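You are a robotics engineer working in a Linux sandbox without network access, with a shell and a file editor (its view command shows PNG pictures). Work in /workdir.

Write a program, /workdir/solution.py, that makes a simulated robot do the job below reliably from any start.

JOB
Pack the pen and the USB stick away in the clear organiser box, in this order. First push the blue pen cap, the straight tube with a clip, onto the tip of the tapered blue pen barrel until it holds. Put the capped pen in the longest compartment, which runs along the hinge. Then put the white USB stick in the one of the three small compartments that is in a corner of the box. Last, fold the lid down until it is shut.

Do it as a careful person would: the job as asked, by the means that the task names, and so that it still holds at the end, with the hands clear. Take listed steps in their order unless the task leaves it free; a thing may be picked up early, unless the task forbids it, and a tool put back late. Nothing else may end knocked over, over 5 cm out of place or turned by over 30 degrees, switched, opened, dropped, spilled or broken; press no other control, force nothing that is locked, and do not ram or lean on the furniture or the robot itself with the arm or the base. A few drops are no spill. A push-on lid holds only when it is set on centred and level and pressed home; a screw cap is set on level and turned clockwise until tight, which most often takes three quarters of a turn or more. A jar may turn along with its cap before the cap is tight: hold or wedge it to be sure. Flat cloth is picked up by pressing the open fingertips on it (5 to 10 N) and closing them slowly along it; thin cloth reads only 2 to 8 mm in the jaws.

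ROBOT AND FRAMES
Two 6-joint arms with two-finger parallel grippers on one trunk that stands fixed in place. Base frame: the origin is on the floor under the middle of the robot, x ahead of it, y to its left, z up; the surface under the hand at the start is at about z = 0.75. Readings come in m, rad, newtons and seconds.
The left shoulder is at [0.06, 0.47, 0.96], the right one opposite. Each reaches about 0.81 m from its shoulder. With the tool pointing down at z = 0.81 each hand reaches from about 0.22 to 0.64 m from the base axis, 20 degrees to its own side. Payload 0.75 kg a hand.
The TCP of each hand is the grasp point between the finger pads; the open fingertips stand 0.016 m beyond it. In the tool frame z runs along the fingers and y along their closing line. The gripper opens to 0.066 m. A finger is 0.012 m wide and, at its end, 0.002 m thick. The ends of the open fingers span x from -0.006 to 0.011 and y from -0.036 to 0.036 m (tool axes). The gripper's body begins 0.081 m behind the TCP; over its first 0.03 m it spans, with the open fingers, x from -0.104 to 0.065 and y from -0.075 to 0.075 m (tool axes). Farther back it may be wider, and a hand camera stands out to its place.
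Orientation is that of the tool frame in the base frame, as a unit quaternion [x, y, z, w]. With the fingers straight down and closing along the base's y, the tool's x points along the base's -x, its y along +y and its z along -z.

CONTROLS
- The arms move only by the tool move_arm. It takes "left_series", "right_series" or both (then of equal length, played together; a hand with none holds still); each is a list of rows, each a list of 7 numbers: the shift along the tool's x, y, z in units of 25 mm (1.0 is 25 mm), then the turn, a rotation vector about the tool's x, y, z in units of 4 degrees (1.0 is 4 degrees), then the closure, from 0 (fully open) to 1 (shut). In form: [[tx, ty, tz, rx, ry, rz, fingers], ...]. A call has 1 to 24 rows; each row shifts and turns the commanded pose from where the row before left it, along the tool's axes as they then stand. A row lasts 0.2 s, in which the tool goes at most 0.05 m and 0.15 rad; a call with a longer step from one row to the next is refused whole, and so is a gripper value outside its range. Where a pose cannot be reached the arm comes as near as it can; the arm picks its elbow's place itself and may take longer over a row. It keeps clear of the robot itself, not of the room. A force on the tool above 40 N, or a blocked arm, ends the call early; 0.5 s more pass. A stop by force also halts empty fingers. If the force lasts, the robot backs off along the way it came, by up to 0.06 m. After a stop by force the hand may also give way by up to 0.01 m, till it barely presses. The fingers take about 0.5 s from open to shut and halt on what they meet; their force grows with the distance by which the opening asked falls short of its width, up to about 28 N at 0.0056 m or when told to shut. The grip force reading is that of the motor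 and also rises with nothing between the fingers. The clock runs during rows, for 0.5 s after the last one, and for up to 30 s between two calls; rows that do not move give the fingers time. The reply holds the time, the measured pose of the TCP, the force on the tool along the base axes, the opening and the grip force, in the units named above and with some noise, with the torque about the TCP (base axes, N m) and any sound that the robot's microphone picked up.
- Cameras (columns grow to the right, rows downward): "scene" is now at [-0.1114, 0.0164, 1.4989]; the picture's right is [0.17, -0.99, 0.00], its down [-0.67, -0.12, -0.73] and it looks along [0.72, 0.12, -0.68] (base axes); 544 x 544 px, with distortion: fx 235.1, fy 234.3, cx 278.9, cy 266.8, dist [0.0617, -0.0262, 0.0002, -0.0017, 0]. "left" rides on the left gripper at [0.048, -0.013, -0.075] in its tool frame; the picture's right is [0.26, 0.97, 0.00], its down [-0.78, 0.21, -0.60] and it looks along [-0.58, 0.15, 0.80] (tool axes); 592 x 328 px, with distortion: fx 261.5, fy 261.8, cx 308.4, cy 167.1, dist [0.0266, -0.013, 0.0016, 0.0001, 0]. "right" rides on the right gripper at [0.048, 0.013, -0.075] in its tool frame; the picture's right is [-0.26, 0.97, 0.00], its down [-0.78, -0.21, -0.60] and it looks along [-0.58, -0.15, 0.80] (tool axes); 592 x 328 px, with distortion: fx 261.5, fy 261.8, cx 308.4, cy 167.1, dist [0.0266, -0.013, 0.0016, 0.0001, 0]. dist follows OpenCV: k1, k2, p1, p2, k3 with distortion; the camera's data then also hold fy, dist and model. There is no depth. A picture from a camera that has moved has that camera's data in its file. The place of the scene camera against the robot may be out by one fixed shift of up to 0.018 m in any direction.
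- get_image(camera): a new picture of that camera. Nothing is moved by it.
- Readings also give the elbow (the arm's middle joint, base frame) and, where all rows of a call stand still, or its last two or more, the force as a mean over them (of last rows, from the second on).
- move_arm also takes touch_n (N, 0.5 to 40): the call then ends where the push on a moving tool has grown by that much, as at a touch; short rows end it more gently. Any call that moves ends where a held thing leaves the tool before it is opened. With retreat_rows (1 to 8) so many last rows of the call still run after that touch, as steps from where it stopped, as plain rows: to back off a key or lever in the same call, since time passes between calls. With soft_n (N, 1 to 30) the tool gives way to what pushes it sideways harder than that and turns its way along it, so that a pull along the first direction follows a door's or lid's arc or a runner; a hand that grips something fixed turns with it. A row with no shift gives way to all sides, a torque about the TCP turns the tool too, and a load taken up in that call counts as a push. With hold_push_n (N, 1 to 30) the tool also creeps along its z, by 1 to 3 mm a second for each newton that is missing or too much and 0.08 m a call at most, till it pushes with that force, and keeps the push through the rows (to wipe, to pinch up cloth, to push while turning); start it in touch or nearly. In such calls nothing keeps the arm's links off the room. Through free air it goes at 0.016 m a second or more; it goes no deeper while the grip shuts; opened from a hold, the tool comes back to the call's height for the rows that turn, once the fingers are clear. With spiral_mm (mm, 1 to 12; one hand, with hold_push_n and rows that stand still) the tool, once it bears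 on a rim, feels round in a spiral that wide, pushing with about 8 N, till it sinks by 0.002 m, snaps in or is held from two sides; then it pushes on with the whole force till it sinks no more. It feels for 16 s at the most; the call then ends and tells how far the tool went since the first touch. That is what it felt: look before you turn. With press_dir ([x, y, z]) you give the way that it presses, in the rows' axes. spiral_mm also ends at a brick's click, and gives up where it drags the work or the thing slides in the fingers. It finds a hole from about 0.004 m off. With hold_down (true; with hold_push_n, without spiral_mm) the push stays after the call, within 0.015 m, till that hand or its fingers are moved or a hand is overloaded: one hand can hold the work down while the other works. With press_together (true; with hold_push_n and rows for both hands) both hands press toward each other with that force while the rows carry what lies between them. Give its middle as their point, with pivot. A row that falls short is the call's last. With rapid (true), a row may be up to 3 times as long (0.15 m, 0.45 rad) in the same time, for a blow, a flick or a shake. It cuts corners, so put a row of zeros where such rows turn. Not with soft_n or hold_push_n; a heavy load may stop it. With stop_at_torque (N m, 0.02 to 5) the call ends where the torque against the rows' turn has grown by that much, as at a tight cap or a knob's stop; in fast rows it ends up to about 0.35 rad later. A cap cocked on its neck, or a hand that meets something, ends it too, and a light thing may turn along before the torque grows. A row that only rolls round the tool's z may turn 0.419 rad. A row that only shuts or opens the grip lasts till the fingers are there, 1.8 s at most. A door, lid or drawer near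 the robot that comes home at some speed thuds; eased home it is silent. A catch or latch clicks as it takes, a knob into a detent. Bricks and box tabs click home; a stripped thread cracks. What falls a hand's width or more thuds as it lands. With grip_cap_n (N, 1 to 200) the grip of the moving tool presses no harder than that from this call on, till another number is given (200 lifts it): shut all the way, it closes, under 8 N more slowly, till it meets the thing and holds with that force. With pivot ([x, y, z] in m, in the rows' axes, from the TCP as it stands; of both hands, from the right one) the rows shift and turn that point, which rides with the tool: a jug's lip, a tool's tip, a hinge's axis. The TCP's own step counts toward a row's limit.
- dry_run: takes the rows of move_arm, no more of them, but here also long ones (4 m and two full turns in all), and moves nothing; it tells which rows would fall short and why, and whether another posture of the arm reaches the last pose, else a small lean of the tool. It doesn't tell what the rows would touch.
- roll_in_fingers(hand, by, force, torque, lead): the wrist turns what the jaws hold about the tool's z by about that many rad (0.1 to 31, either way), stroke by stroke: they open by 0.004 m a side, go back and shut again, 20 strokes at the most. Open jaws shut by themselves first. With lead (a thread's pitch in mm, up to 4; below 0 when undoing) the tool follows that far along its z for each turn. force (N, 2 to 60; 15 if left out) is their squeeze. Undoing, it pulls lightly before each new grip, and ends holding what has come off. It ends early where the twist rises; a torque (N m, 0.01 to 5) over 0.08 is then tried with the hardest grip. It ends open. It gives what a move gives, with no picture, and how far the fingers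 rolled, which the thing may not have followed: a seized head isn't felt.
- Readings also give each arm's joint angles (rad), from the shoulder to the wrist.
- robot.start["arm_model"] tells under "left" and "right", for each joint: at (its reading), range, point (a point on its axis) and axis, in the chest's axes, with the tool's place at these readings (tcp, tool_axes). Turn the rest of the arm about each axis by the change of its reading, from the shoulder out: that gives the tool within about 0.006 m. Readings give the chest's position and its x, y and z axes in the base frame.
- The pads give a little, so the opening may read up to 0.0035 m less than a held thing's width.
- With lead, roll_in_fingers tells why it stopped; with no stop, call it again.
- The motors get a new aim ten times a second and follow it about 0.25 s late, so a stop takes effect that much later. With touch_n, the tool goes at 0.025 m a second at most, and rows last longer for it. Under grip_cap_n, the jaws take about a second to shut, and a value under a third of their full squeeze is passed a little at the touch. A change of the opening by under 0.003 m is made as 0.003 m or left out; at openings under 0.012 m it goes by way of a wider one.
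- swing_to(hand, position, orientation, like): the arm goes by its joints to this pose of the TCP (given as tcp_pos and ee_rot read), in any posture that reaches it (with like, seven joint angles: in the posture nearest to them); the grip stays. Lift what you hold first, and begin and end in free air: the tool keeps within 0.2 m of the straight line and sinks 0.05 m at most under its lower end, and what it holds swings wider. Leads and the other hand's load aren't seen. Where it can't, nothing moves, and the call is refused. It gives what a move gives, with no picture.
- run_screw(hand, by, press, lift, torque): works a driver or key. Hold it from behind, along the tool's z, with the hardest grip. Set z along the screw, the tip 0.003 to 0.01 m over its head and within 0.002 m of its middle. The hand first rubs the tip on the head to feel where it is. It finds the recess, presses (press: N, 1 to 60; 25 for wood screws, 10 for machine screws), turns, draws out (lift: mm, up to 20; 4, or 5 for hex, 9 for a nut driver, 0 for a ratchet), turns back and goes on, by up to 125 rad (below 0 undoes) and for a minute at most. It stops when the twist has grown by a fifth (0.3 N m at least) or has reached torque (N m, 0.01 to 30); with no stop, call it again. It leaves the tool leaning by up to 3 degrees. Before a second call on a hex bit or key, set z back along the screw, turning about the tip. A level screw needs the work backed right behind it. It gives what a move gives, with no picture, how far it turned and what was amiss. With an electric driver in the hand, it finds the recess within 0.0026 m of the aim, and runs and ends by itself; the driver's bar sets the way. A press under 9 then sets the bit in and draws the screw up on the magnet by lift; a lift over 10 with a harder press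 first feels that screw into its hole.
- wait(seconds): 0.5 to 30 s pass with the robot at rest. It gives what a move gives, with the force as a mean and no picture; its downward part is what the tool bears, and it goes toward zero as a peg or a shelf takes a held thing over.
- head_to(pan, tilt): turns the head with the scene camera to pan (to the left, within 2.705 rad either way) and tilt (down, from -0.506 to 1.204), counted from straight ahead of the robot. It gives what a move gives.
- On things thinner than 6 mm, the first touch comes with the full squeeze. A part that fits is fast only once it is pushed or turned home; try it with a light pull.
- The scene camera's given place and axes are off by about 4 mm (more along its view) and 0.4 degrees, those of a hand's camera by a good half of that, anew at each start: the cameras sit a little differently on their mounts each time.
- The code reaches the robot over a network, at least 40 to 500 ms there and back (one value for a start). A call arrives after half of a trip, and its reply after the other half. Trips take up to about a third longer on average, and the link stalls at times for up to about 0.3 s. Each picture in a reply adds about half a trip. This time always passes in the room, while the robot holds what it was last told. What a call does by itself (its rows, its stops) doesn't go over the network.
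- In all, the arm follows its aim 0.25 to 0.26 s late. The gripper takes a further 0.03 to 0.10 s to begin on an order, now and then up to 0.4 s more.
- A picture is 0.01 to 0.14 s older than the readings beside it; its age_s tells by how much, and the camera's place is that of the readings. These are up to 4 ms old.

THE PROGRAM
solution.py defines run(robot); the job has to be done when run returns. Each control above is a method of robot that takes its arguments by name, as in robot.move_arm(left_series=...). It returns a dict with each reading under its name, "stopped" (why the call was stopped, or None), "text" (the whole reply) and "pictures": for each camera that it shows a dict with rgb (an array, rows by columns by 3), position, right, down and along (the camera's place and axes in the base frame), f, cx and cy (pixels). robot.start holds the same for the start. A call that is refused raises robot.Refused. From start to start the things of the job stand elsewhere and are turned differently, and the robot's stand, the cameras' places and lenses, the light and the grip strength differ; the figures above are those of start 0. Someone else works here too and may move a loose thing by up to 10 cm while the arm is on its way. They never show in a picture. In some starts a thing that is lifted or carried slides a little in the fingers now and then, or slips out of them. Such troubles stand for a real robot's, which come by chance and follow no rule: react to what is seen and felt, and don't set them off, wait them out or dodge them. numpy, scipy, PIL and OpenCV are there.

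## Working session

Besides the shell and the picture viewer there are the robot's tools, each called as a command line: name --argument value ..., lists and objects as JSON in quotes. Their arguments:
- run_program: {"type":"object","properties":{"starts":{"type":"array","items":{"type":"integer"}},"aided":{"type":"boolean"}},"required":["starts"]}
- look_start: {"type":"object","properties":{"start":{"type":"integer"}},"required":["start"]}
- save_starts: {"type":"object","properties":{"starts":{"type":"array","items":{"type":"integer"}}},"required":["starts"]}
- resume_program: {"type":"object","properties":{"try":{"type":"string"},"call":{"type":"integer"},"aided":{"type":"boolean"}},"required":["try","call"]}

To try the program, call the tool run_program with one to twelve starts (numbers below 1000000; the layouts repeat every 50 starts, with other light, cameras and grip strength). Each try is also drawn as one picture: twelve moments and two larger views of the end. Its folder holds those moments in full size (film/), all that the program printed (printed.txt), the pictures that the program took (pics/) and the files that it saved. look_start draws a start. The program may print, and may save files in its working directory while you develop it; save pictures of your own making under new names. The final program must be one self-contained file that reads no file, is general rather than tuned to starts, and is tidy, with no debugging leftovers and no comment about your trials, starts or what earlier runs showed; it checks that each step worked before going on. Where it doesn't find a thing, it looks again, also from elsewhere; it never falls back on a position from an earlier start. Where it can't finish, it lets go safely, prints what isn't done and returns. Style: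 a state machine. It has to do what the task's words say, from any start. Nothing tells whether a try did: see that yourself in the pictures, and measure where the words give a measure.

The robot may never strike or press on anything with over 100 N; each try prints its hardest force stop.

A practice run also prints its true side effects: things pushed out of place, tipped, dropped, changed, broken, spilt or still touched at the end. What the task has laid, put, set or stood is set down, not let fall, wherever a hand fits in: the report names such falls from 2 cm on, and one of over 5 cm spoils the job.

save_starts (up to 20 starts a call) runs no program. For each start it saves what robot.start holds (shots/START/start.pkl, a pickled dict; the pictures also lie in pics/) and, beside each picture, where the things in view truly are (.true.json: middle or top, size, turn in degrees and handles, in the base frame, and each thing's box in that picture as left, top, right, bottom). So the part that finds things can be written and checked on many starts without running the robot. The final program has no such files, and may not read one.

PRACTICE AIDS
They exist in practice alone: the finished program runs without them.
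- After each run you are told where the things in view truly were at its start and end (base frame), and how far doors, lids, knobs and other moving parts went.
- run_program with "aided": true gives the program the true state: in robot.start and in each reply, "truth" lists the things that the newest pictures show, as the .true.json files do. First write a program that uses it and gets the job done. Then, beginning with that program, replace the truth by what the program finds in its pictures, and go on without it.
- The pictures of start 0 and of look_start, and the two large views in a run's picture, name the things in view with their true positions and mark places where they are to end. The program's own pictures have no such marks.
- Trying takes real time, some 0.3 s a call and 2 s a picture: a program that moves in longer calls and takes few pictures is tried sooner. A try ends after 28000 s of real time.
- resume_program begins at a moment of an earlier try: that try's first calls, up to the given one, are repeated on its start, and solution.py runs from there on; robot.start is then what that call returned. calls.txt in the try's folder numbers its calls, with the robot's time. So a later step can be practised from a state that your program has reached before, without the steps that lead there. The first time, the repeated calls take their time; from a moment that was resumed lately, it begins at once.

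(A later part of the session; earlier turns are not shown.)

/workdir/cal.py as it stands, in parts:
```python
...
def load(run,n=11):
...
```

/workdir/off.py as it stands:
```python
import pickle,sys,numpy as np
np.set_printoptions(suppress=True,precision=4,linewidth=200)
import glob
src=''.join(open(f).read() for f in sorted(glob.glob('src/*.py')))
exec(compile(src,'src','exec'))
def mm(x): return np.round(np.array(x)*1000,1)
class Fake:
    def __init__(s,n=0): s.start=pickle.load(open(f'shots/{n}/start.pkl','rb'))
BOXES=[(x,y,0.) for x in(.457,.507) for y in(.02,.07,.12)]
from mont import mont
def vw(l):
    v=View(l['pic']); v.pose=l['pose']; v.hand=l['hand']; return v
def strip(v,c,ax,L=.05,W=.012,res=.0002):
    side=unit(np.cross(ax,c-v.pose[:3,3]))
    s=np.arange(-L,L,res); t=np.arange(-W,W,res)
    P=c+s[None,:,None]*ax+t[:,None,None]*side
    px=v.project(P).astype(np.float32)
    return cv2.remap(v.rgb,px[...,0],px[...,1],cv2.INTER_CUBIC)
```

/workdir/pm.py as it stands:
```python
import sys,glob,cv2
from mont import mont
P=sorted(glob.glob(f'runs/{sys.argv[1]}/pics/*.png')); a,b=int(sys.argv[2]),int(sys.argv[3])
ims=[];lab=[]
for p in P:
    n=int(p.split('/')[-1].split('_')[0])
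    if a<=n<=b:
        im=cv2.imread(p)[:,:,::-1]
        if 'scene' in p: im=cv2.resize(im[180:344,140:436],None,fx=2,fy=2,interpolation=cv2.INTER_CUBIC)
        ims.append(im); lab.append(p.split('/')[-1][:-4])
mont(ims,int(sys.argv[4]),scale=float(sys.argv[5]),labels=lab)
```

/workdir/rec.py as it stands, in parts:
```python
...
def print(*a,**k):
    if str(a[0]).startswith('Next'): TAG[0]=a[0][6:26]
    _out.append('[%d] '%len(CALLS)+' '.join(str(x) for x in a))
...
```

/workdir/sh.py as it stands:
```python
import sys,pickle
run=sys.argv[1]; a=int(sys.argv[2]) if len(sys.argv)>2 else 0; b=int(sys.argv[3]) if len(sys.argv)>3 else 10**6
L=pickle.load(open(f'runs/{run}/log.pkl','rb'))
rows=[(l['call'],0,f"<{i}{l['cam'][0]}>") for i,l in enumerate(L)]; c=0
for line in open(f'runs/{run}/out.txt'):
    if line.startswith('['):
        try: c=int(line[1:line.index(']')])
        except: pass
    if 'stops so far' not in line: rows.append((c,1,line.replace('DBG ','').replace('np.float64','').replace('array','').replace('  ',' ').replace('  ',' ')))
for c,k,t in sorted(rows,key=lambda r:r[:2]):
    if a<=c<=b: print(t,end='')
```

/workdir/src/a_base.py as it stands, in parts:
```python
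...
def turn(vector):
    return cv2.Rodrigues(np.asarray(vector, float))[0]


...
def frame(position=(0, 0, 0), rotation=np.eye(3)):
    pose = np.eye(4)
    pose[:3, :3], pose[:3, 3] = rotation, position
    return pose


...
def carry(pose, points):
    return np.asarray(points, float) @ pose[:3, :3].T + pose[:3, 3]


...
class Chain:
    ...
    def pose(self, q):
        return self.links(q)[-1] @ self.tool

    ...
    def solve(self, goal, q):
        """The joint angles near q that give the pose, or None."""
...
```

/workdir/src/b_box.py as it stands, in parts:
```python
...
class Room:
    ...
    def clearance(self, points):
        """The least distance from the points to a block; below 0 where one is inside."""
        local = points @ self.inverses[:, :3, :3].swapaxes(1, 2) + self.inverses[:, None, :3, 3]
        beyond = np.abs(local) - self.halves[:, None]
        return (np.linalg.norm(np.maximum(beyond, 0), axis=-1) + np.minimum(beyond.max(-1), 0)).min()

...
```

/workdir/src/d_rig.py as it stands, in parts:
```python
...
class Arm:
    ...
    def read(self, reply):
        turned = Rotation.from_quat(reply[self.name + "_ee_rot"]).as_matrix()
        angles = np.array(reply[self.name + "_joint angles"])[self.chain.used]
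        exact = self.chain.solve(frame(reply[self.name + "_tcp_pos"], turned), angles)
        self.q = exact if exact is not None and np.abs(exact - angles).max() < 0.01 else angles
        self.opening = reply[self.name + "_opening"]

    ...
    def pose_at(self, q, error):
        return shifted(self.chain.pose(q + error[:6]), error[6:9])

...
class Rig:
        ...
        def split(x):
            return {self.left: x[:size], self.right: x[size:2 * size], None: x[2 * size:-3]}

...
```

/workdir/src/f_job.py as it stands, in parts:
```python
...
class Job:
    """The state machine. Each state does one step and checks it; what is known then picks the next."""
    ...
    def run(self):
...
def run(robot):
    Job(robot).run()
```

```bash
cd /workdir && python3 sh.py 033_start48213 100 235 | cut -c1-260; cat mont.py; python3 - <<'E'
import pickle
L=pickle.load(open('runs/033_start48213/log.pkl','rb'))
for i,l in enumerate(L):
    T={o['name']:o for o in l['truth'] or []}
    lid=T.get('organiser lid'); 
    print(i,l['call'],l['cam'],l['tag'],lid and (lid['centre'],),T.get('organiser box',{}).get('centre'),T.get('wide USB stick',{}).get('centre'))
E
```

```text
<26r>[108] Next: put the USB stick in the corner compartment.
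<27s><28s><29r><30r><31r><32r><33r><34r><35r><36r><37r><38r><39r><40r><41l><42r>[158] Setback: the USB stick is not to be found.
[161] Next: pick up the USB stick.
<43s><44l><45l><46r><47r><48l><49r><50l><51l><52r><53r>[187] Setback: the USB stick is not to be found.
[190] Next: pick up the USB stick.
<54s><55l><56l><57l><58l><59l><60s><61l><62l><63l><64r><65r><66l><67r><68l><69r><70r>[229] Next: fold the lid down.
<71s>[231] Setback: the lid has fallen back.
[232] Next: raise the lid, which has fallen back.
<72s>
import pickle,cv2,numpy as np,sys
def mont(ims,cols,out='v/m.png',scale=1.0,labels=None):
    ims=[cv2.resize(i,None,fx=scale,fy=scale,interpolation=cv2.INTER_CUBIC if scale>1 else cv2.INTER_AREA) for i in ims]
    H=max(i.shape[0] for i in ims); W=max(i.shape[1] for i in ims)
    M=np.zeros((H*((len(ims)+cols-1)//cols),W*cols,3),np.uint8)
    for k,i in enumerate(ims):
        i=i.copy()
        if i.ndim==2: i=np.dstack([i]*3)
        cv2.putText(i,str(labels[k] if labels else k),(4,16),0,0.55,(255,255,0),1,cv2.LINE_AA)
        M[k//cols*H:k//cols*H+i.shape[0],k%cols*W:k%cols*W+i.shape[1]]=i
    cv2.imwrite(out,M[:,:,::-1])
if __name__=='__main__':
    L=pickle.load(open(f'runs/{sys.argv[1]}/log.pkl','rb'))
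    idx=eval(sys.argv[2]); idx=[i for i in idx if i<len(L)]
    mont([L[i]['pic']['rgb'] for i in idx],int(sys.argv[3]),scale=float(sys.argv[4]) if len(sys.argv)>4 else 1,labels=[f"{i} {L[i]['cam'][0]} {L[i]['tag']}" for i in idx])
0 5 scene measure the box. ([0.564, 0.02, 0.904],) [0.457, 0.02, 0.777] [0.355, -0.309, 0.755]
1 7 left measure the box. ([0.564, 0.02, 0.904],) [0.457, 0.02, 0.777] [0.355, -0.309, 0.755]
2 9 left measure the box. ([0.564, 0.02, 0.904],) [0.457, 0.02, 0.777] [0.355, -0.309, 0.755]
3 11 left measure the box. ([0.564, 0.02, 0.904],) [0.457, 0.02, 0.777] [0.355, -0.309, 0.755]
4 13 left measure the box. ([0.564, 0.02, 0.904],) [0.457, 0.02, 0.777] [0.355, -0.309, 0.755]
5 15 left measure the box. ([0.564, 0.02, 0.904],) [0.457, 0.02, 0.777] [0.355, -0.309, 0.755]
6 18 right measure the box. ([0.564, 0.02, 0.904],) [0.457, 0.02, 0.777] [0.355, -0.309, 0.755]
7 20 right measure the box. ([0.564, 0.02, 0.904],) [0.457, 0.02, 0.777] [0.355, -0.309, 0.755]
8 22 right measure the box. ([0.564, 0.02, 0.904],) [0.457, 0.02, 0.777] [0.355, -0.309, 0.755]
9 24 right measure the box. ([0.564, 0.02, 0.904],) [0.457, 0.02, 0.777] [0.355, -0.309, 0.755]
10 26 right measure the box. ([0.564, 0.02, 0.904],) [0.457, 0.02, 0.777] [0.355, -0.309, 0.755]
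11 28 scene pick up the cap. ([0.564, 0.02, 0.904],) [0.457, 0.02, 0.777] [0.355, -0.309, 0.755]
12 30 left pick up the cap. ([0.564, 0.02, 0.904],) [0.457, 0.02, 0.777] [0.355, -0.309, 0.755]
13 32 left pick up the cap. ([0.564, 0.02, 0.904],) [0.457, 0.02, 0.777] [0.355, -0.309, 0.755]
14 43 scene pick up the barrel. ([0.564, 0.02, 0.904],) [0.457, 0.02, 0.777] [0.355, -0.309, 0.755]
15 45 right pick up the barrel. ([0.564, 0.02, 0.904],) [0.457, 0.02, 0.777] [0.355, -0.309, 0.755]
16 47 right pick up the barrel. ([0.564, 0.02, 0.904],) [0.457, 0.02, 0.777] [0.355, -0.309, 0.755]
17 60 left push the cap onto th ([0.564, 0.02, 0.904],) [0.457, 0.02, 0.777] [0.355, -0.309, 0.755]
18 61 right push the cap onto th ([0.564, 0.02, 0.904],) [0.457, 0.02, 0.777] [0.355, -0.309, 0.755]
19 68 left push the cap onto th ([0.564, 0.02, 0.904],) [0.457, 0.02, 0.777] [0.355, -0.309, 0.755]
20 69 right push the cap onto th ([0.564, 0.02, 0.904],) [0.457, 0.02, 0.777] [0.355, -0.309, 0.755]
21 81 scene put the pen in the l ([0.564, 0.02, 0.904],) [0.457, 0.02, 0.777] [0.355, -0.309, 0.755]
22 84 scene put the pen in the l ([0.564, 0.02, 0.904],) [0.457, 0.02, 0.777] [0.355, -0.309, 0.755]
23 93 right put the pen in the l ([0.564, 0.02, 0.904],) [0.457, 0.02, 0.777] [0.355, -0.309, 0.755]
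24 95 scene pick up the USB stic ([0.564, 0.02, 0.904],) [0.457, 0.02, 0.777] [0.355, -0.309, 0.755]
25 97 right pick up the USB stic ([0.564, 0.02, 0.904],) [0.457, 0.02, 0.777] [0.355, -0.309, 0.755]
26 100 right pick up the USB stic ([0.564, 0.02, 0.904],) [0.457, 0.02, 0.777] [0.355, -0.309, 0.755]
27 109 scene put the USB stick in ([0.564, 0.02, 0.904],) [0.457, 0.02, 0.777] [0.355, -0.31, 0.787]
28 111 scene put the USB stick in ([0.564, 0.02, 0.904],) [0.457, 0.02, 0.777] [0.407, -0.112, 0.836]
29 120 right put the USB stick in ([0.564, 0.02, 0.904],) [0.457, 0.02, 0.777] [0.416, -0.113, 0.757]
30 122 right put the USB stick in ([0.564, 0.02, 0.904],) [0.457, 0.02, 0.777] [0.416, -0.113, 0.757]
31 124 right put the USB stick in ([0.564, 0.02, 0.904],) [0.457, 0.02, 0.777] [0.416, -0.113, 0.757]
32 126 right put the USB stick in ([0.564, 0.02, 0.904],) [0.457, 0.02, 0.777] [0.416, -0.113, 0.757]
33 128 right put the USB stick in ([0.564, 0.02, 0.904],) [0.457, 0.02, 0.777] [0.416, -0.113, 0.757]
34 130 right put the USB stick in ([0.564, 0.02, 0.904],) [0.457, 0.02, 0.777] [0.416, -0.113, 0.757]
35 132 right put the USB stick in ([0.564, 0.02, 0.904],) [0.457, 0.02, 0.777] [0.416, -0.113, 0.757]
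36 134 right put the USB stick in ([0.564, 0.02, 0.904],) [0.457, 0.02, 0.777] [0.416, -0.113, 0.757]
37 136 right put the USB stick in ([0.564, 0.02, 0.904],) [0.457, 0.02, 0.777] [0.416, -0.113, 0.757]
38 140 right put the USB stick in ([0.564, 0.02, 0.904],) [0.457, 0.02, 0.777] [0.416, -0.113, 0.757]
39 144 right put the USB stick in ([0.564, 0.02, 0.904],) [0.457, 0.02, 0.777] [0.416, -0.113, 0.757]
40 148 right put the USB stick in ([0.564, 0.02, 0.904],) [0.457, 0.02, 0.777] [0.416, -0.113, 0.757]
41 153 left put the USB stick in ([0.654, 0.023, 0.772],) [0.454, 0.02, 0.777] [0.415, -0.111, 0.757]
42 158 right put the USB stick in ([0.654, 0.023, 0.772],) [0.454, 0.02, 0.777] [0.415, -0.111, 0.757]
43 162 scene pick up the USB stic ([0.654, 0.023, 0.772],) [0.454, 0.02, 0.777] [0.415, -0.111, 0.757]
44 164 left pick up the USB stic ([0.654, 0.023, 0.772],) [0.454, 0.02, 0.777] [0.415, -0.111, 0.757]
45 166 left pick up the USB stic ([0.654, 0.023, 0.772],) [0.454, 0.02, 0.777] [0.415, -0.111, 0.757]
46 169 right pick up the USB stic ([0.654, 0.023, 0.772],) [0.454, 0.02, 0.777] [0.415, -0.111, 0.757]
47 171 right pick up the USB stic ([0.654, 0.023, 0.772],) [0.454, 0.02, 0.777] [0.415, -0.111, 0.757]
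48 174 left pick up the USB stic ([0.654, 0.023, 0.772],) [0.454, 0.02, 0.777] [0.415, -0.111, 0.757]
49 177 right pick up the USB stic ([0.654, 0.023, 0.772],) [0.454, 0.02, 0.777] [0.415, -0.111, 0.757]
50 180 left pick up the USB stic ([0.654, 0.023, 0.772],) [0.454, 0.02, 0.777] [0.415, -0.111, 0.757]
51 182 left pick up the USB stic ([0.654, 0.023, 0.772],) [0.454, 0.02, 0.777] [0.415, -0.111, 0.757]
52 185 right pick up the USB stic ([0.654, 0.023, 0.772],) [0.454, 0.02, 0.777] [0.415, -0.111, 0.757]
53 187 right pick up the USB stic ([0.654, 0.023, 0.772],) [0.454, 0.02, 0.777] [0.415, -0.111, 0.757]
54 191 scene pick up the USB stic ([0.654, 0.023, 0.772],) [0.454, 0.02, 0.777] [0.415, -0.111, 0.757]
55 193 left pick up the USB stic ([0.654, 0.023, 0.772],) [0.454, 0.02, 0.777] [0.415, -0.111, 0.757]
56 195 left pick up the USB stic ([0.654, 0.023, 0.772],) [0.454, 0.02, 0.777] [0.415, -0.111, 0.757]
57 197 left pick up the USB stic ([0.654, 0.023, 0.772],) [0.454, 0.02, 0.777] [0.415, -0.111, 0.757]
58 199 left pick up the USB stic ([0.654, 0.023, 0.772],) [0.454, 0.02, 0.777] [0.415, -0.111, 0.757]
59 201 left pick up the USB stic ([0.654, 0.023, 0.772],) [0.454, 0.02, 0.777] [0.415, -0.111, 0.757]
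60 203 scene pick up the USB stic ([0.654, 0.023, 0.772],) [0.454, 0.02, 0.777] [0.415, -0.111, 0.757]
61 205 left pick up the USB stic ([0.654, 0.023, 0.772],) None [0.415, -0.111, 0.757]
62 208 left pick up the USB stic ([0.654, 0.023, 0.772],) [0.454, 0.02, 0.777] [0.415, -0.111, 0.757]
63 210 left pick up the USB stic ([0.654, 0.023, 0.772],) [0.454, 0.02, 0.777] [0.415, -0.111, 0.757]
64 213 right pick up the USB stic ([0.654, 0.023, 0.772],) [0.454, 0.02, 0.777] [0.415, -0.111, 0.757]
65 215 right pick up the USB stic ([0.654, 0.023, 0.772],) [0.454, 0.02, 0.777] [0.415, -0.111, 0.757]
66 218 left pick up the USB stic ([0.654, 0.023, 0.772],) [0.454, 0.02, 0.777] [0.415, -0.111, 0.757]
67 221 right pick up the USB stic ([0.654, 0.023, 0.772],) [0.454, 0.02, 0.777] [0.415, -0.111, 0.757]
68 224 left pick up the USB stic ([0.654, 0.023, 0.772],) [0.454, 0.02, 0.777] [0.415, -0.111, 0.757]
69 227 right pick up the USB stic ([0.654, 0.023, 0.772],) [0.454, 0.02, 0.777] [0.415, -0.111, 0.757]
70 229 right pick up the USB stic ([0.654, 0.023, 0.772],) [0.454, 0.02, 0.777] [0.415, -0.111, 0.757]
71 231 scene fold the lid down. ([0.654, 0.023, 0.772],) [0.454, 0.02, 0.777] [0.415, -0.111, 0.757]
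72 233 scene raise the lid, which ([0.654, 0.023, 0.772],) [0.454, 0.02, 0.777] [0.415, -0.111, 0.757]
73 236 scene raise the lid, which ([0.654, 0.023, 0.772],) [0.454, 0.02, 0.777] [0.415, -0.111, 0.757]
74 245 scene raise the lid, which ([0.552, 0.012, 0.904],) [0.45, 0.011, 0.777] [0.41, -0.12, 0.757]
75 248 left raise the lid, which ([0.552, 0.012, 0.904],) [0.45, 0.011, 0.777] [0.41, -0.12, 0.757]
76 250 left raise the lid, which ([0.552, 0.012, 0.904],) [0.45, 0.011, 0.777] [0.41, -0.12, 0.757]
77 252 left raise the lid, which ([0.552, 0.012, 0.904],) [0.45, 0.011, 0.777] [0.41, -0.12, 0.757]
78 254 left raise the lid, which ([0.552, 0.012, 0.904],) [0.45, 0.011, 0.777] [0.41, -0.12, 0.757]
79 256 left raise the lid, which ([0.552, 0.012, 0.904],) [0.45, 0.011, 0.777] [0.41, -0.12, 0.757]
80 258 scene raise the lid, which ([0.552, 0.012, 0.904],) [0.45, 0.011, 0.777] [0.41, -0.12, 0.757]
81 259 scene fold the lid down. ([0.552, 0.012, 0.904],) [0.45, 0.011, 0.777] [0.41, -0.12, 0.757]
82 262 scene fold the lid down. ([0.552, 0.012, 0.904],) [0.45, 0.011, 0.777] [0.41, -0.12, 0.757]
83 269 scene make sure that the l ([0.452, 0.011, 0.813],) [0.45, 0.011, 0.777] [0.41, -0.12, 0.757]
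```

```bash
cd /workdir && python3 mont.py 033_start48213 "[29,30,31,39,40,41,42,70]" 2 0.9
```

```text
(no output)
```

View /workdir/v/m.png

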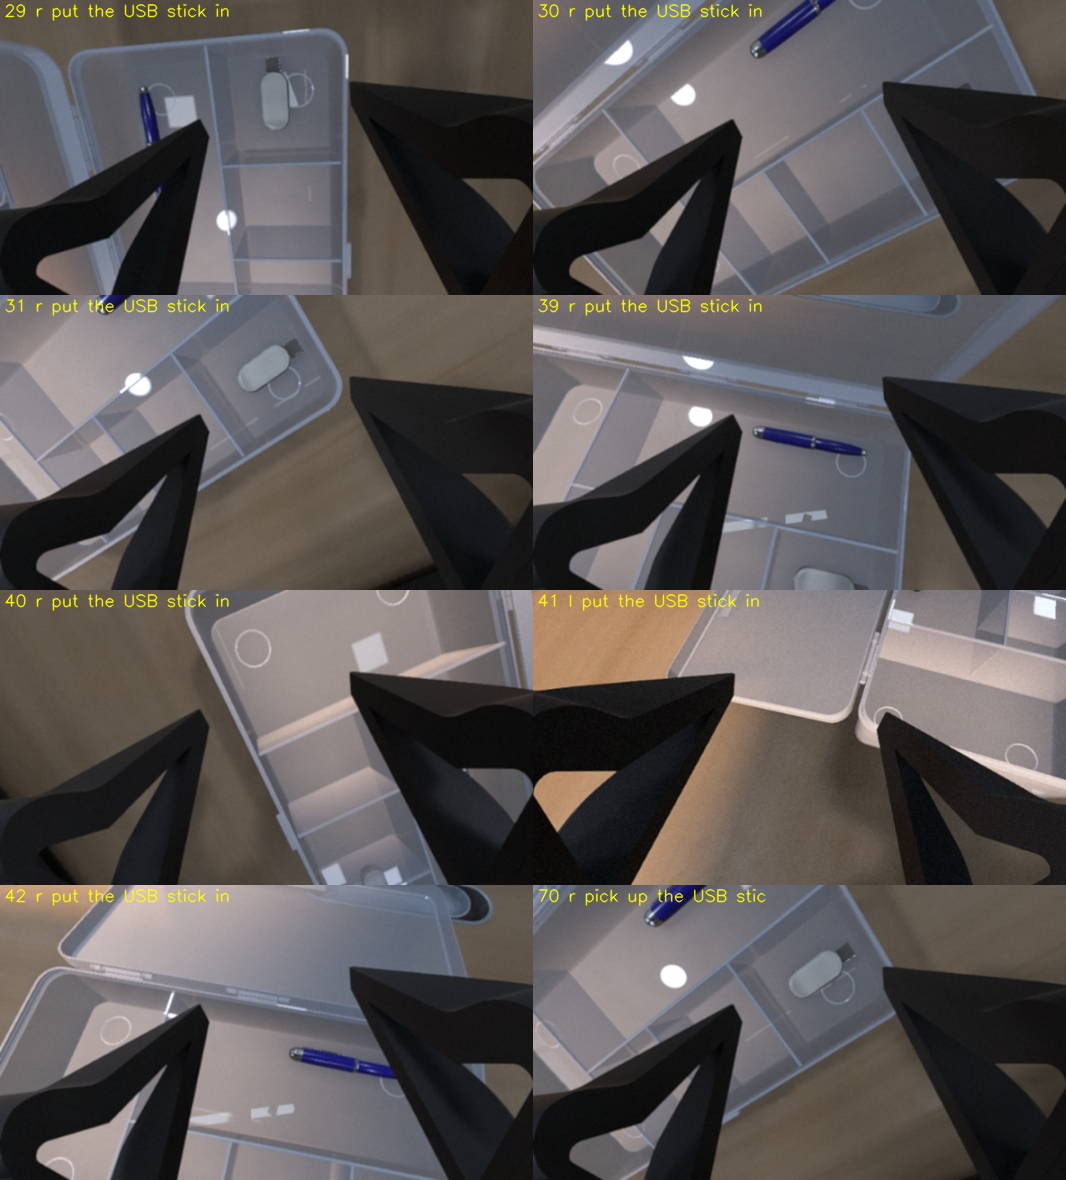

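```bash
cd /workdir && cat > rp.py <<'E'
"""Replay a recorded run offline; returns the job as it stood before call N."""
from off import *
class Stop(BaseException): pass
class Replay:
    class Refused(Exception): pass
    def __init__(s,run,n):
        s.start,s.old=pickle.load(open(f'runs/{run}/calls.pkl','rb')); s.L=pickle.load(open(f'runs/{run}/log.pkl','rb')); s.i=0; s.n=n
    def __getattr__(s,name):
        def g(**k):
            if s.i>=s.n: raise Stop()
            i=s.i; s.i+=1
            assert s.old[i][0]==name,(i,name,s.old[i][0])
            if 'refused' in s.old[i][2]: raise s.Refused(s.old[i][2]['refused'])
            return dict(s.old[i][2],pictures={l['cam']:l['pic'] for l in s.L if l['call']==i+1})
        return g
def job_at(run,n,hook=None):
    r=Replay(run,n); j=Job(r)
    if hook: hook(j,r)
    try: j.run()
    except Stop: pass
    return j,r
E
cat > t34.py <<'E'
from rp import *
import off
paths=[]
def hook(j,r):
    old=j.rig.travel
    def tr(routes):
        for arm,p in routes.items():
            if j.room and r.i>=118:
                cl=[j.room.clearance(carry(arm.pose_at(q,arm.error),arm.points)) for q in p]
                print(r.i,arm.name,'min clearance',mm(min(cl)),'at',int(np.argmin(cl)),'ends',mm([cl[0],cl[-1]]),'end',arm.pose_at(p[-1],arm.error)[:3,3].round(3), arm.pose_at(p[-1],arm.error)[:3,2].round(2), 'dq',(p[-1]-p[0]).round(2))
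                paths.append((r.i,arm,p))
        return old(routes)
    j.rig.travel=tr
j,r=job_at('033_start48213',158,hook)
for i in range(144,156): print(i,r.old[i][0],[k for k in r.old[i][1]],[l for l in r.old[i][2]['text'].split('\n') if l.startswith('heard')], r.old[i][2].get('t'))
print(j.room.place,j.room.lid)
E
time python3 t34.py
```

```text
Next: measure the box.
Next: pick up the cap.
Next: pick up the barrel.
Next: push the cap onto the barrel.
Next: put the pen in the long compartment.
Next: pick up the USB stick.
Next: put the USB stick in the corner compartment.
118 right min clearance 25.7 at 0 ends [25.7 55.5] end [ 0.406 -0.094  0.877] [ 0.07 -0.38 -0.92] dq [ 0.11  0.26 -0.53 -0.22  0.61 -0.09]
120 right min clearance 34.1 at 40 ends [53.7 34.1] end [ 0.466 -0.036  0.868] [ 0.37 -0.13 -0.92] dq [ 0.01  0.04 -0.06 -0.11 -0.36 -0.97]
122 right min clearance 34.4 at 0 ends [34.4 55.2] end [ 0.378 -0.11   0.877] [ 0.37 -0.13 -0.92] dq [ 0.06 -0.43  0.75 -0.06 -0.27  0.2 ]
124 right min clearance 55.7 at 26 ends [56.5 56.4] end [ 0.398 -0.13   0.877] [ 0.37 -0.13 -0.92] dq [-0.06 -0.02  0.04 -0.   -0.04 -0.04]
126 right min clearance 54.9 at 8 ends [55.4 55.2] end [ 0.398 -0.09   0.877] [ 0.37 -0.13 -0.92] dq [ 0.04  0.1  -0.17  0.02  0.08  0.01]
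128 right min clearance 15.2 at 40 ends [53.5 15.2] end [ 0.487 -0.102  0.868] [ 0.37 -0.13 -0.92] dq [-0.15  0.17 -0.28  0.03  0.04 -0.19]
130 right min clearance 13.2 at 9 ends [14.3 24. ] end [ 0.507 -0.032  0.86 ] [ 0.58 -0.21 -0.79] dq [ 0.13  0.3  -0.46 -0.26  0.16  0.13]
132 right min clearance 24.8 at 0 ends [24.8 46.3] end [ 0.366 -0.031  0.868] [ 0.37 -0.13 -0.92] dq [ 0.14 -0.34  0.52  0.24 -0.08  0.14]
134 right min clearance 39.3 at 28 ends [46.8 41.5] end [0.497 0.011 0.86 ] [ 0.62  0.   -0.79] dq [-0.11  0.28 -0.41 -0.2  -0.16 -0.38]
136 right min clearance 20.1 at 10 ends [39.6 38. ] end [0.383 0.112 0.867] [ 0.27  0.35 -0.9 ] dq [ 0.1  -0.01 -0.06  0.53 -0.06  4.75]
140 right min clearance 23.5 at 40 ends [25.6 23.5] end [0.493 0.098 0.853] [ 0.45  0.55 -0.71] dq [-0.   -0.02  0.04 -0.   -0.02  0.  ]Traceback (most recent call last):
  File "/workdir/t34.py", line 14, in <module>
    j,r=job_at('033_start48213',158,hook)
        ~~~~~~^^^^^^^^^^^^^^^^^^^^^^^^^^^
  File "/workdir/rp.py", line 19, in job_at
    try: j.run()
         ~~~~~^^
  File "src", line 1193, in run
  File "src", line 1168, in <lambda>
  File "src", line 1490, in stow
  File "src", line 1344, in search
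  File "src", line 1368, in look_at
  File "src", line 808, in look
  File "/workdir/rp.py", line 12, in g
    assert s.old[i][0]==name,(i,name,s.old[i][0])
           ^^^^^^^^^^^^^^^^^
AssertionError: (141, 'get_image', 'move_arm')

real	0m18.595s
user	0m21.247s
sys	0m0.532s
```

```bash
cd /workdir && cat > t34.py <<'E'
from rp import *
j,r=job_at('033_start48213',118)
for i in range(118,158):
    n,k,rep=r.old[i]
    if n=='move_arm':
        for arm in j.arms:
            rows=k.get(arm.name+'_series')
            if not rows: continue
            P=arm.chain.pose(arm.q); q=arm.q; cl=[]; Ps=[]; Q=[]
            for row in rows:
                P=P@frame(np.array(row[:3])*.025,turn(np.radians(np.array(row[3:6])*4)))
                q2=arm.chain.solve(P,q); q=q if q2 is None else q2
                T=arm.pose_at(q,arm.error); Ps.append(T); Q.append(q)
                cl.append(j.room.clearance(carry(T,arm.points)))
            m=int(np.argmin(cl))
            print(i,arm.name,len(rows),'minclear',mm(cl[m]),'row',m,Ps[m][:3,3].round(3),Ps[m][:3,2].round(2),'end',Ps[-1][:3,3].round(3),Ps[-1][:3,2].round(2),Ps[-1][:3,0].round(2),'q',Q[-1].round(2),[l for l in rep['text'].split('\n') if l.startswith('heard')])
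    if 't' in rep and 'left_tcp_pos' in rep:
        for arm in j.arms: arm.read(rep)
print(j.room.place,j.room.lid)
E
time python3 t34.py | tail -32
```

```text
Next: pick up the barrel.
Next: push the cap onto the barrel.
Next: put the pen in the long compartment.
Next: pick up the USB stick.
Next: put the USB stick in the corner compartment.
118 right 5 minclear 11.4 row 0 [ 0.407 -0.107  0.833] [ 0.05 -0.1  -0.99] end [ 0.403 -0.099  0.858] [ 0.05 -0.41 -0.91] [ 0.18 -0.89  0.42] q [ 0.96  0.9   0.88 -0.36  1.68 -0.79] []
120 right 11 minclear 34.2 row 10 [ 0.467 -0.036  0.867] [ 0.37 -0.13 -0.92] end [ 0.467 -0.036  0.867] [ 0.37 -0.13 -0.92] [ 0.86 -0.31  0.4 ] q [ 0.97  0.91  0.83 -0.47  1.3  -1.74] []
122 right 5 minclear 46.0 row 0 [ 0.447 -0.048  0.894] [ 0.38 -0.12 -0.92] end [ 0.377 -0.109  0.892] [ 0.37 -0.12 -0.92] [ 0.86 -0.33  0.39] q [ 1.03  0.45  1.56 -0.52  1.07 -1.55] []
124 right 2 minclear 57.3 row 0 [ 0.391 -0.117  0.879] [ 0.37 -0.13 -0.92] end [ 0.401 -0.129  0.879] [ 0.37 -0.14 -0.92] [ 0.87 -0.31  0.39] q [ 0.97  0.48  1.57 -0.53  1.03 -1.61] []
126 right 2 minclear 38.4 row 1 [ 0.395 -0.086  0.861] [ 0.35 -0.16 -0.92] end [ 0.395 -0.086  0.861] [ 0.35 -0.16 -0.92] [ 0.87 -0.31  0.38] q [ 1.03  0.62  1.39 -0.51  1.12 -1.58] []
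128 right 4 minclear 11.6 row 3 [ 0.491 -0.105  0.867] [ 0.37 -0.14 -0.92] end [ 0.491 -0.105  0.867] [ 0.37 -0.14 -0.92] [ 0.87 -0.31  0.39] q [ 0.85  0.74  1.14 -0.48  1.14 -1.8 ] []
130 right 4 minclear 14.6 row 0 [ 0.495 -0.084  0.866] [ 0.42 -0.15 -0.89] end [ 0.505 -0.031  0.861] [ 0.58 -0.21 -0.79] [ 0.74 -0.27  0.62] q [ 0.99  1.03  0.7  -0.74  1.29 -1.65] []
132 right 6 minclear 28.7 row 0 [ 0.484 -0.023  0.883] [ 0.56 -0.16 -0.82] end [ 0.365 -0.029  0.886] [ 0.37 -0.1  -0.92] [ 0.86 -0.33  0.38] q [ 1.13  0.66  1.22 -0.49  1.21 -1.53] []
134 right 6 minclear 22.1 row 3 [ 0.458 -0.001  0.844] [ 0.53 -0.06 -0.84] end [0.503 0.008 0.842] [ 0.62 -0.02 -0.79] [0.79 0.02 0.62] q [ 1.01  1.03  0.77 -0.72  1.06 -1.91] []
136 right 24 minclear 19.8 row 2 [ 0.494 -0.018  0.917] [ 0.57 -0.01 -0.82] end [ 0.267 -0.3    1.058] [-0. -0. -1.] [-0.57 -0.82  0.01] q [ 0.71 -0.29  1.88 -0.07  1.56 -0.25] []
137 right 24 minclear 86.8 row 23 [ 0.401 -0.145  1.013] [ 0.23  0.15 -0.96] end [ 0.401 -0.145  1.013] [ 0.23  0.15 -0.96] [-0.51  0.86  0.01] q [ 0.81  0.22  1.47 -0.13  1.19  1.86] []
138 right 13 minclear 13.1 row 9 [0.481 0.046 0.903] [ 0.41  0.44 -0.8 ] end [0.486 0.101 0.855] [ 0.44  0.55 -0.7 ] [-0.13  0.82  0.56] q [ 0.96  0.99  0.86 -0.14  0.51  2.59] []
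140 right 24 minclear 4.3 row 2 [0.494 0.062 0.913] [ 0.45  0.48 -0.75] end [ 0.271 -0.303  1.06 ] [ 0.   -0.01 -1.  ] [-0.87  0.49 -0.01] q [ 0.7  -0.28  1.87 -0.08  1.57  1.21] []
141 right 24 minclear 123.3 row 23 [ 0.386 -0.251  1.01 ] [ 0.33 -0.13 -0.94] end [ 0.386 -0.251  1.01 ] [ 0.33 -0.13 -0.94] [ 0.15 -0.97  0.18] q [ 0.78  0.03  1.75 -0.41  1.23 -0.88] []
142 right 19 minclear 31.9 row 16 [ 0.494 -0.097  0.905] [ 0.79  0.08 -0.6 ] end [ 0.492 -0.077  0.887] [ 0.8   0.15 -0.59] [0.51 0.37 0.78] q [ 0.95  0.57  1.62 -1.4   0.6  -1.62] []
144 right 24 minclear 32.4 row 15 [ 0.491 -0.034  0.885] [ 0.73  0.11 -0.67] end [ 0.481 -0.009  0.88 ] [ 0.67  0.12 -0.73] [-0.22 -0.91 -0.36] q [ 1.01  0.74  1.23 -0.86  0.77  0.27] []
145 right 24 minclear 22.7 row 9 [0.46  0.025 0.87 ] [ 0.58  0.16 -0.8 ] end [0.413 0.08  0.865] [ 0.39  0.27 -0.88] [-0.51  0.86  0.04] q [ 1.09  0.92  0.85 -0.33  0.95  2.24] []
146 right 7 minclear 31.4 row 1 [0.406 0.089 0.866] [ 0.36  0.29 -0.89] end [0.383 0.11  0.867] [ 0.27  0.35 -0.9 ] [0.07 0.92 0.38] q [ 1.11  0.97  0.72 -0.16  1.01  2.83] []
148 right 21 minclear 57.8 row 0 [0.388 0.102 0.887] [ 0.28  0.35 -0.9 ] end [ 0.271 -0.303  1.056] [ 0.01 -0.01 -1.  ] [ 0.53  0.85 -0.  ] q [ 0.71 -0.29  1.89 -0.08  1.54  2.83] []
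149 left 2 minclear 233.5 row 0 [0.267 0.303 1.059] [ 0.02 -0.01 -1.  ] end [0.267 0.303 1.059] [ 0.02 -0.01 -1.  ] [1.   0.02 0.02] q [ 0.69 -0.32  1.9  -0.01  1.54 -2.31] []
150 left 24 minclear 126.8 row 23 [0.318 0.241 1.019] [-0.12 -0.28 -0.95] end [0.318 0.241 1.019] [-0.12 -0.28 -0.95] [-0.73  0.67 -0.11] q [ 0.56 -0.07  1.82  0.3   1.35 -0.14] []
151 left 24 minclear -4.3 row 19 [0.518 0.214 0.924] [ 0.12 -0.75 -0.65] end [0.571 0.243 0.888] [ 0.27 -0.76 -0.59] [-0.07 -0.63  0.77] q [0.17 0.59 1.59 1.2  0.85 1.11] []
153 left 18 minclear -0.6 row 3 [0.509 0.21  0.941] [ 0.11 -0.76 -0.64] end [0.265 0.304 1.057] [ 0. -0. -1.] [-0.96 -0.29  0.  ] q [ 0.69 -0.31  1.91 -0.01  1.54  1.1 ] []
154 right 24 minclear 126.1 row 23 [ 0.387 -0.236  1.022] [ 0.32 -0.12 -0.94] end [ 0.387 -0.236  1.022] [ 0.32 -0.12 -0.94] [-0.93 -0.23 -0.28] q [ 0.8   0.05  1.68 -0.4   1.28  0.65] []
155 right 24 minclear 19.0 row 23 [ 0.492 -0.109  0.96 ] [ 0.68 -0.06 -0.73] end [ 0.492 -0.109  0.96 ] [ 0.68 -0.06 -0.73] [ 0.6  -0.52  0.6 ] q [ 0.92  0.49  1.4  -0.85  0.95 -1.28] []
156 right 10 minclear 21.3 row 0 [ 0.495 -0.1    0.953] [ 0.69 -0.05 -0.72] end [0.508 0.    0.887] [ 0.8   0.15 -0.59] [0.51 0.37 0.78] q [ 1.01  0.8   1.21 -1.16  0.72 -1.89] []
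[0.4578 0.0215 0.0009] 88
real	0m16.128s
user	0m17.730s
sys	0m0.484s
```

```bash
cd /workdir && sed -n '95,135p' runs/032_start813339/calls.txt | cut -c1-170; ls runs/032_start813339/pics/*.png | sed -n '27,50p' | xargs -n1 basename | tr '\n' ' '
```

```text
95 178.8 s move_arm
96 179.2 s get_image
97 183.7 s move_arm
98 184.1 s get_image
99 186.0 s move_arm
100 189.9 s move_arm
101 190.3 s get_image
102 194.8 s move_arm
103 195.2 s get_image
104 197.3 s wait
105 198.8 s move_arm
106 202.8 s move_arm
107 203.2 s get_image
108 207.6 s move_arm
109 208.0 s get_image
110 215.1 s move_arm
111 218.2 s move_arm
112 218.5 s get_image
113 220.2 s move_arm
114 221.5 s move_arm
115 222.9 s move_arm
116 224.2 s move_arm
117 225.4 s move_arm
118 226.4 s move_arm
119 227.9 s move_arm
120 229.4 s move_arm
121 229.8 s get_image
122 236.2 s move_arm
123 237.7 s move_arm
124 238.0 s get_image
125 239.3 s move_arm
126 241.4 s move_arm
127 243.2 s wait
128 244.8 s move_arm
129 248.7 s move_arm
130 249.0 s get_image
131 253.7 s move_arm
132 254.0 s get_image
133 255.4 s move_arm
134 257.5 s move_arm
135 259.7 s move_arm
108_scene.png 118_left.png 121_scene.png 124_right.png 127_right.png 131_scene.png 133_right.png 137_right.png 147_scene.png 150_scene.png 156_scene.png 158_scene.png 166_scene.png 169_left.png 171_left.png 174_left.png 176_left.png 178_left.png 180_scene.png 181_scene.png 195_scene.png 198_right.png 202_right.png 214_scene.png 
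```

```bash
cd /workdir && python3 pm.py 032_start813339 118 158 3 0.62
```

```text
(no output)
```

View /workdir/v/m.png

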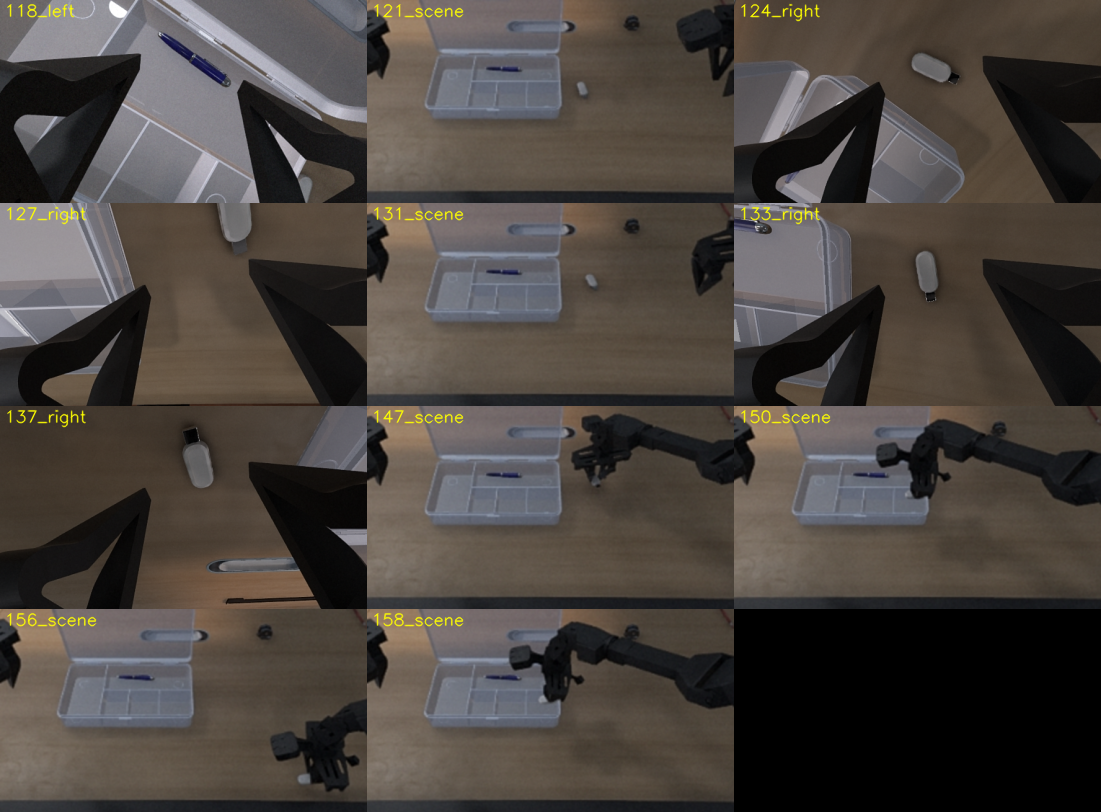

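```bash
cd /workdir && cat > solution.py <<'E'
def run(robot):
    r=robot.get_image(camera='scene')
    w=robot.wait(seconds=0.5)
    for o in r['truth']:
        if 'USB' in o['name'] or 'box' in o['name']: print({k:v for k,v in o.items() if k!='box'})
    print(w['right_tcp_pos'],w['right_ee_rot'],w['right_opening'])
E
```

```text
(no output)
```

resume_program --try "032_start813339" --call 119 --aided true

```text
start 813339: the program ran to its end; ended at 230 s after 2 calls; force stops 0; side effects: usb drive is still touched; picture: runs/034_start813339/film.png
truly, at the start (base frame, m): pen barrel middle [0.34, 0.05, 0.756], turned -90.0 degrees; organiser's long back compartment top [0.554, 0.068, 0.752], turned -90.0 degrees; wide USB stick middle [0.514, -0.117, 0.755], turned -168.0 degrees; organiser's right small compartment top [0.461, -0.006, 0.752], turned -90.0 degrees; organiser lid middle [0.614, 0.12, 0.904], turned to 86.0 degrees (shut 0.0, open 191.0); organiser latch middle [0.593, 0.12, 1.01], turned to 26.0 degrees (shut 0.0, open 80.0); pen cap middle [0.309, 0.2, 0.758], turned -90.0 degrees; organiser box middle [0.507, 0.12, 0.777], turned -90.0 degrees
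truly, at the end (base frame, m): pen barrel middle [0.595, 0.127, 0.759], turned 177.0 degrees; organiser's long back compartment top [0.554, 0.068, 0.752], turned -90.0 degrees; wide USB stick middle [0.557, -0.149, 0.756], turned -164.0 degrees; organiser's right small compartment top [0.461, -0.006, 0.752], turned -90.0 degrees; organiser lid middle [0.614, 0.12, 0.904], turned to 86.0 degrees (shut 0.0, open 191.0); pen cap middle [0.594, 0.083, 0.759], turned -3.0 degrees; organiser box middle [0.507, 0.12, 0.777], turned -90.0 degrees; cable port cover middle [0.8, 0.0, 0.744], turned -90.0 degrees; organiser latch middle [0.593, 0.12, 1.01], turned to 26.0 degrees (shut 0.0, open 80.0)
truly, parts that move: organiser lid turns from 0 (shut) to 191 (open) degrees: 86 at the start, 86 to 86 on the way, 86 at the end; organiser latch turns from 0 (shut) to 80 (open) degrees: 26 at the start, 26 to 26 on the way, 26 at the end
{'name': 'wide USB stick', 'centre': [0.557, -0.149, 0.756], 'size': [0.061, 0.024, 0.011], 'yaw': -164.0, 'tilt': 0, 'foot_top_z': [0.75, 0.761]}
{'name': 'organiser box', 'centre': [0.507, 0.12, 0.777], 'size': [0.341, 0.196, 0.055], 'yaw': -90.0, 'tilt': 0, 'foot_top_z': [0.75, 0.805]}
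[0.5599, -0.1483, 0.7671] [-0.156, 0.984, 0.002, 0.087] 0.0229
```

resume_program --try "032_start813339" --call 121 --aided true

```text
start 813339: the program ran to its end; ended at 232 s after 2 calls; force stops 0; side effects: usb drive is still touched; picture: runs/035_start813339/film.png
truly, at the start (base frame, m): pen barrel middle [0.34, 0.05, 0.756], turned -90.0 degrees; organiser's long back compartment top [0.554, 0.068, 0.752], turned -90.0 degrees; wide USB stick middle [0.514, -0.117, 0.755], turned -168.0 degrees; organiser's right small compartment top [0.461, -0.006, 0.752], turned -90.0 degrees; organiser lid middle [0.614, 0.12, 0.904], turned to 86.0 degrees (shut 0.0, open 191.0); organiser latch middle [0.593, 0.12, 1.01], turned to 26.0 degrees (shut 0.0, open 80.0); pen cap middle [0.309, 0.2, 0.758], turned -90.0 degrees; organiser box middle [0.507, 0.12, 0.777], turned -90.0 degrees
truly, at the end (base frame, m): pen barrel middle [0.595, 0.127, 0.759], turned 177.0 degrees; organiser's long back compartment top [0.554, 0.068, 0.752], turned -90.0 degrees; wide USB stick middle [0.551, -0.151, 0.783], turned -164.0 degrees; organiser's right small compartment top [0.461, -0.006, 0.752], turned -90.0 degrees; organiser lid middle [0.614, 0.12, 0.904], turned to 86.0 degrees (shut 0.0, open 191.0); pen cap middle [0.594, 0.083, 0.759], turned -3.0 degrees; organiser box middle [0.507, 0.12, 0.777], turned -90.0 degrees; cable port cover middle [0.8, 0.0, 0.744], turned -90.0 degrees
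truly, parts that move: organiser lid turns from 0 (shut) to 191 (open) degrees: 86 at the start, 86 to 86 on the way, 86 at the end; organiser latch turns from 0 (shut) to 80 (open) degrees: 26 at the start, 26 to 26 on the way, 26 at the end
{'name': 'wide USB stick', 'centre': [0.551, -0.151, 0.783], 'size': [0.061, 0.024, 0.011], 'yaw': -164.0, 'tilt': 0, 'foot_top_z': [0.777, 0.788]}
{'name': 'organiser box', 'centre': [0.507, 0.12, 0.777], 'size': [0.341, 0.196, 0.055], 'yaw': -90.0, 'tilt': 0, 'foot_top_z': [0.75, 0.805]}
[0.5545, -0.1507, 0.7944] [-0.156, 0.984, 0.002, 0.088] 0.0229
```

resume_program --try "032_start813339" --call 124 --aided true

```text
start 813339: the program ran to its end; ended at 240 s after 2 calls; force stops 0; side effects: usb drive is still touched; picture: runs/036_start813339/film.png
truly, at the start (base frame, m): pen barrel middle [0.34, 0.05, 0.756], turned -90.0 degrees; organiser's long back compartment top [0.554, 0.068, 0.752], turned -90.0 degrees; wide USB stick middle [0.514, -0.117, 0.755], turned -168.0 degrees; organiser's right small compartment top [0.461, -0.006, 0.752], turned -90.0 degrees; organiser lid middle [0.614, 0.12, 0.904], turned to 86.0 degrees (shut 0.0, open 191.0); organiser latch middle [0.593, 0.12, 1.01], turned to 26.0 degrees (shut 0.0, open 80.0); pen cap middle [0.309, 0.2, 0.758], turned -90.0 degrees; organiser box middle [0.507, 0.12, 0.777], turned -90.0 degrees
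truly, at the end (base frame, m): pen barrel middle [0.595, 0.127, 0.759], turned 177.0 degrees; organiser's long back compartment top [0.554, 0.068, 0.752], turned -90.0 degrees; wide USB stick middle [0.458, -0.024, 0.827], turned -90.0 degrees; organiser's right small compartment top [0.461, -0.006, 0.752], turned -90.0 degrees; organiser lid middle [0.614, 0.12, 0.904], turned to 86.0 degrees (shut 0.0, open 191.0); organiser box middle [0.507, 0.12, 0.777], turned -90.0 degrees; pen cap middle [0.594, 0.083, 0.759], turned -3.0 degrees; cable port cover middle [0.8, 0.0, 0.744], turned -90.0 degrees
truly, parts that move: organiser lid turns from 0 (shut) to 191 (open) degrees: 86 at the start, 86 to 86 on the way, 86 at the end; organiser latch turns from 0 (shut) to 80 (open) degrees: 26 at the start, 26 to 26 on the way, 26 at the end
{'name': 'wide USB stick', 'centre': [0.458, -0.024, 0.827], 'size': [0.061, 0.024, 0.011], 'yaw': -90.0, 'tilt': 5, 'foot_top_z': [0.82, 0.834]}
{'name': 'organiser box', 'centre': [0.507, 0.12, 0.777], 'size': [0.341, 0.196, 0.055], 'yaw': -90.0, 'tilt': 0, 'foot_top_z': [0.75, 0.805]}
[0.4579, -0.0226, 0.8392] [0.721, -0.686, -0.022, -0.09] 0.0229
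```

```bash
cd /workdir && cp v/final_030.py solution.py && mkdir -p v/src_030 && cp src/*.py v/src_030/ && cat > ds.py <<'E'
from off import *
D=[]
for d in sorted(glob.glob('runs/0*_start*')):
    n=int(d[5:8])
    if n<20: continue
    try: L=pickle.load(open(d+'/log.pkl','rb'))
    except Exception: continue
    box=None
    for i,l in enumerate(L):
        T={o['name']:o for o in l['truth'] or []}
        if 'organiser box' in T: box=T['organiser box']
        if l['cam']=='scene' or 'pose' not in l or i<11 or not l['truth'] or l['tag'].startswith(('measure','push')): continue
        D.append(dict(run=d[5:],i=i,tag=l['tag'],pic=l['pic'],pose=l['pose'],hand=l['hand'],stick=T.get('wide USB stick'),box=box))
print(len(D),len({d['run'] for d in D}))
pickle.dump(D,open('/tmp/ds.pkl','wb'))
import collections; print(collections.Counter(d['tag'] for d in D))
E
python3 ds.py; nproc; free -g | head -2
```

```text
702 52
Counter({'pick up the USB stic': 164, 'pick up the barrel.': 160, 'pick up the cap.': 155, 'raise the lid, which': 65, 'put the USB stick in': 65, 'put the pen in the l': 59, 'pick up the capped p': 21, 'fold the lid down.': 13})
2
               total        used        free      shared  buff/cache   available
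Mem:               3           0           1           0           2           3
```

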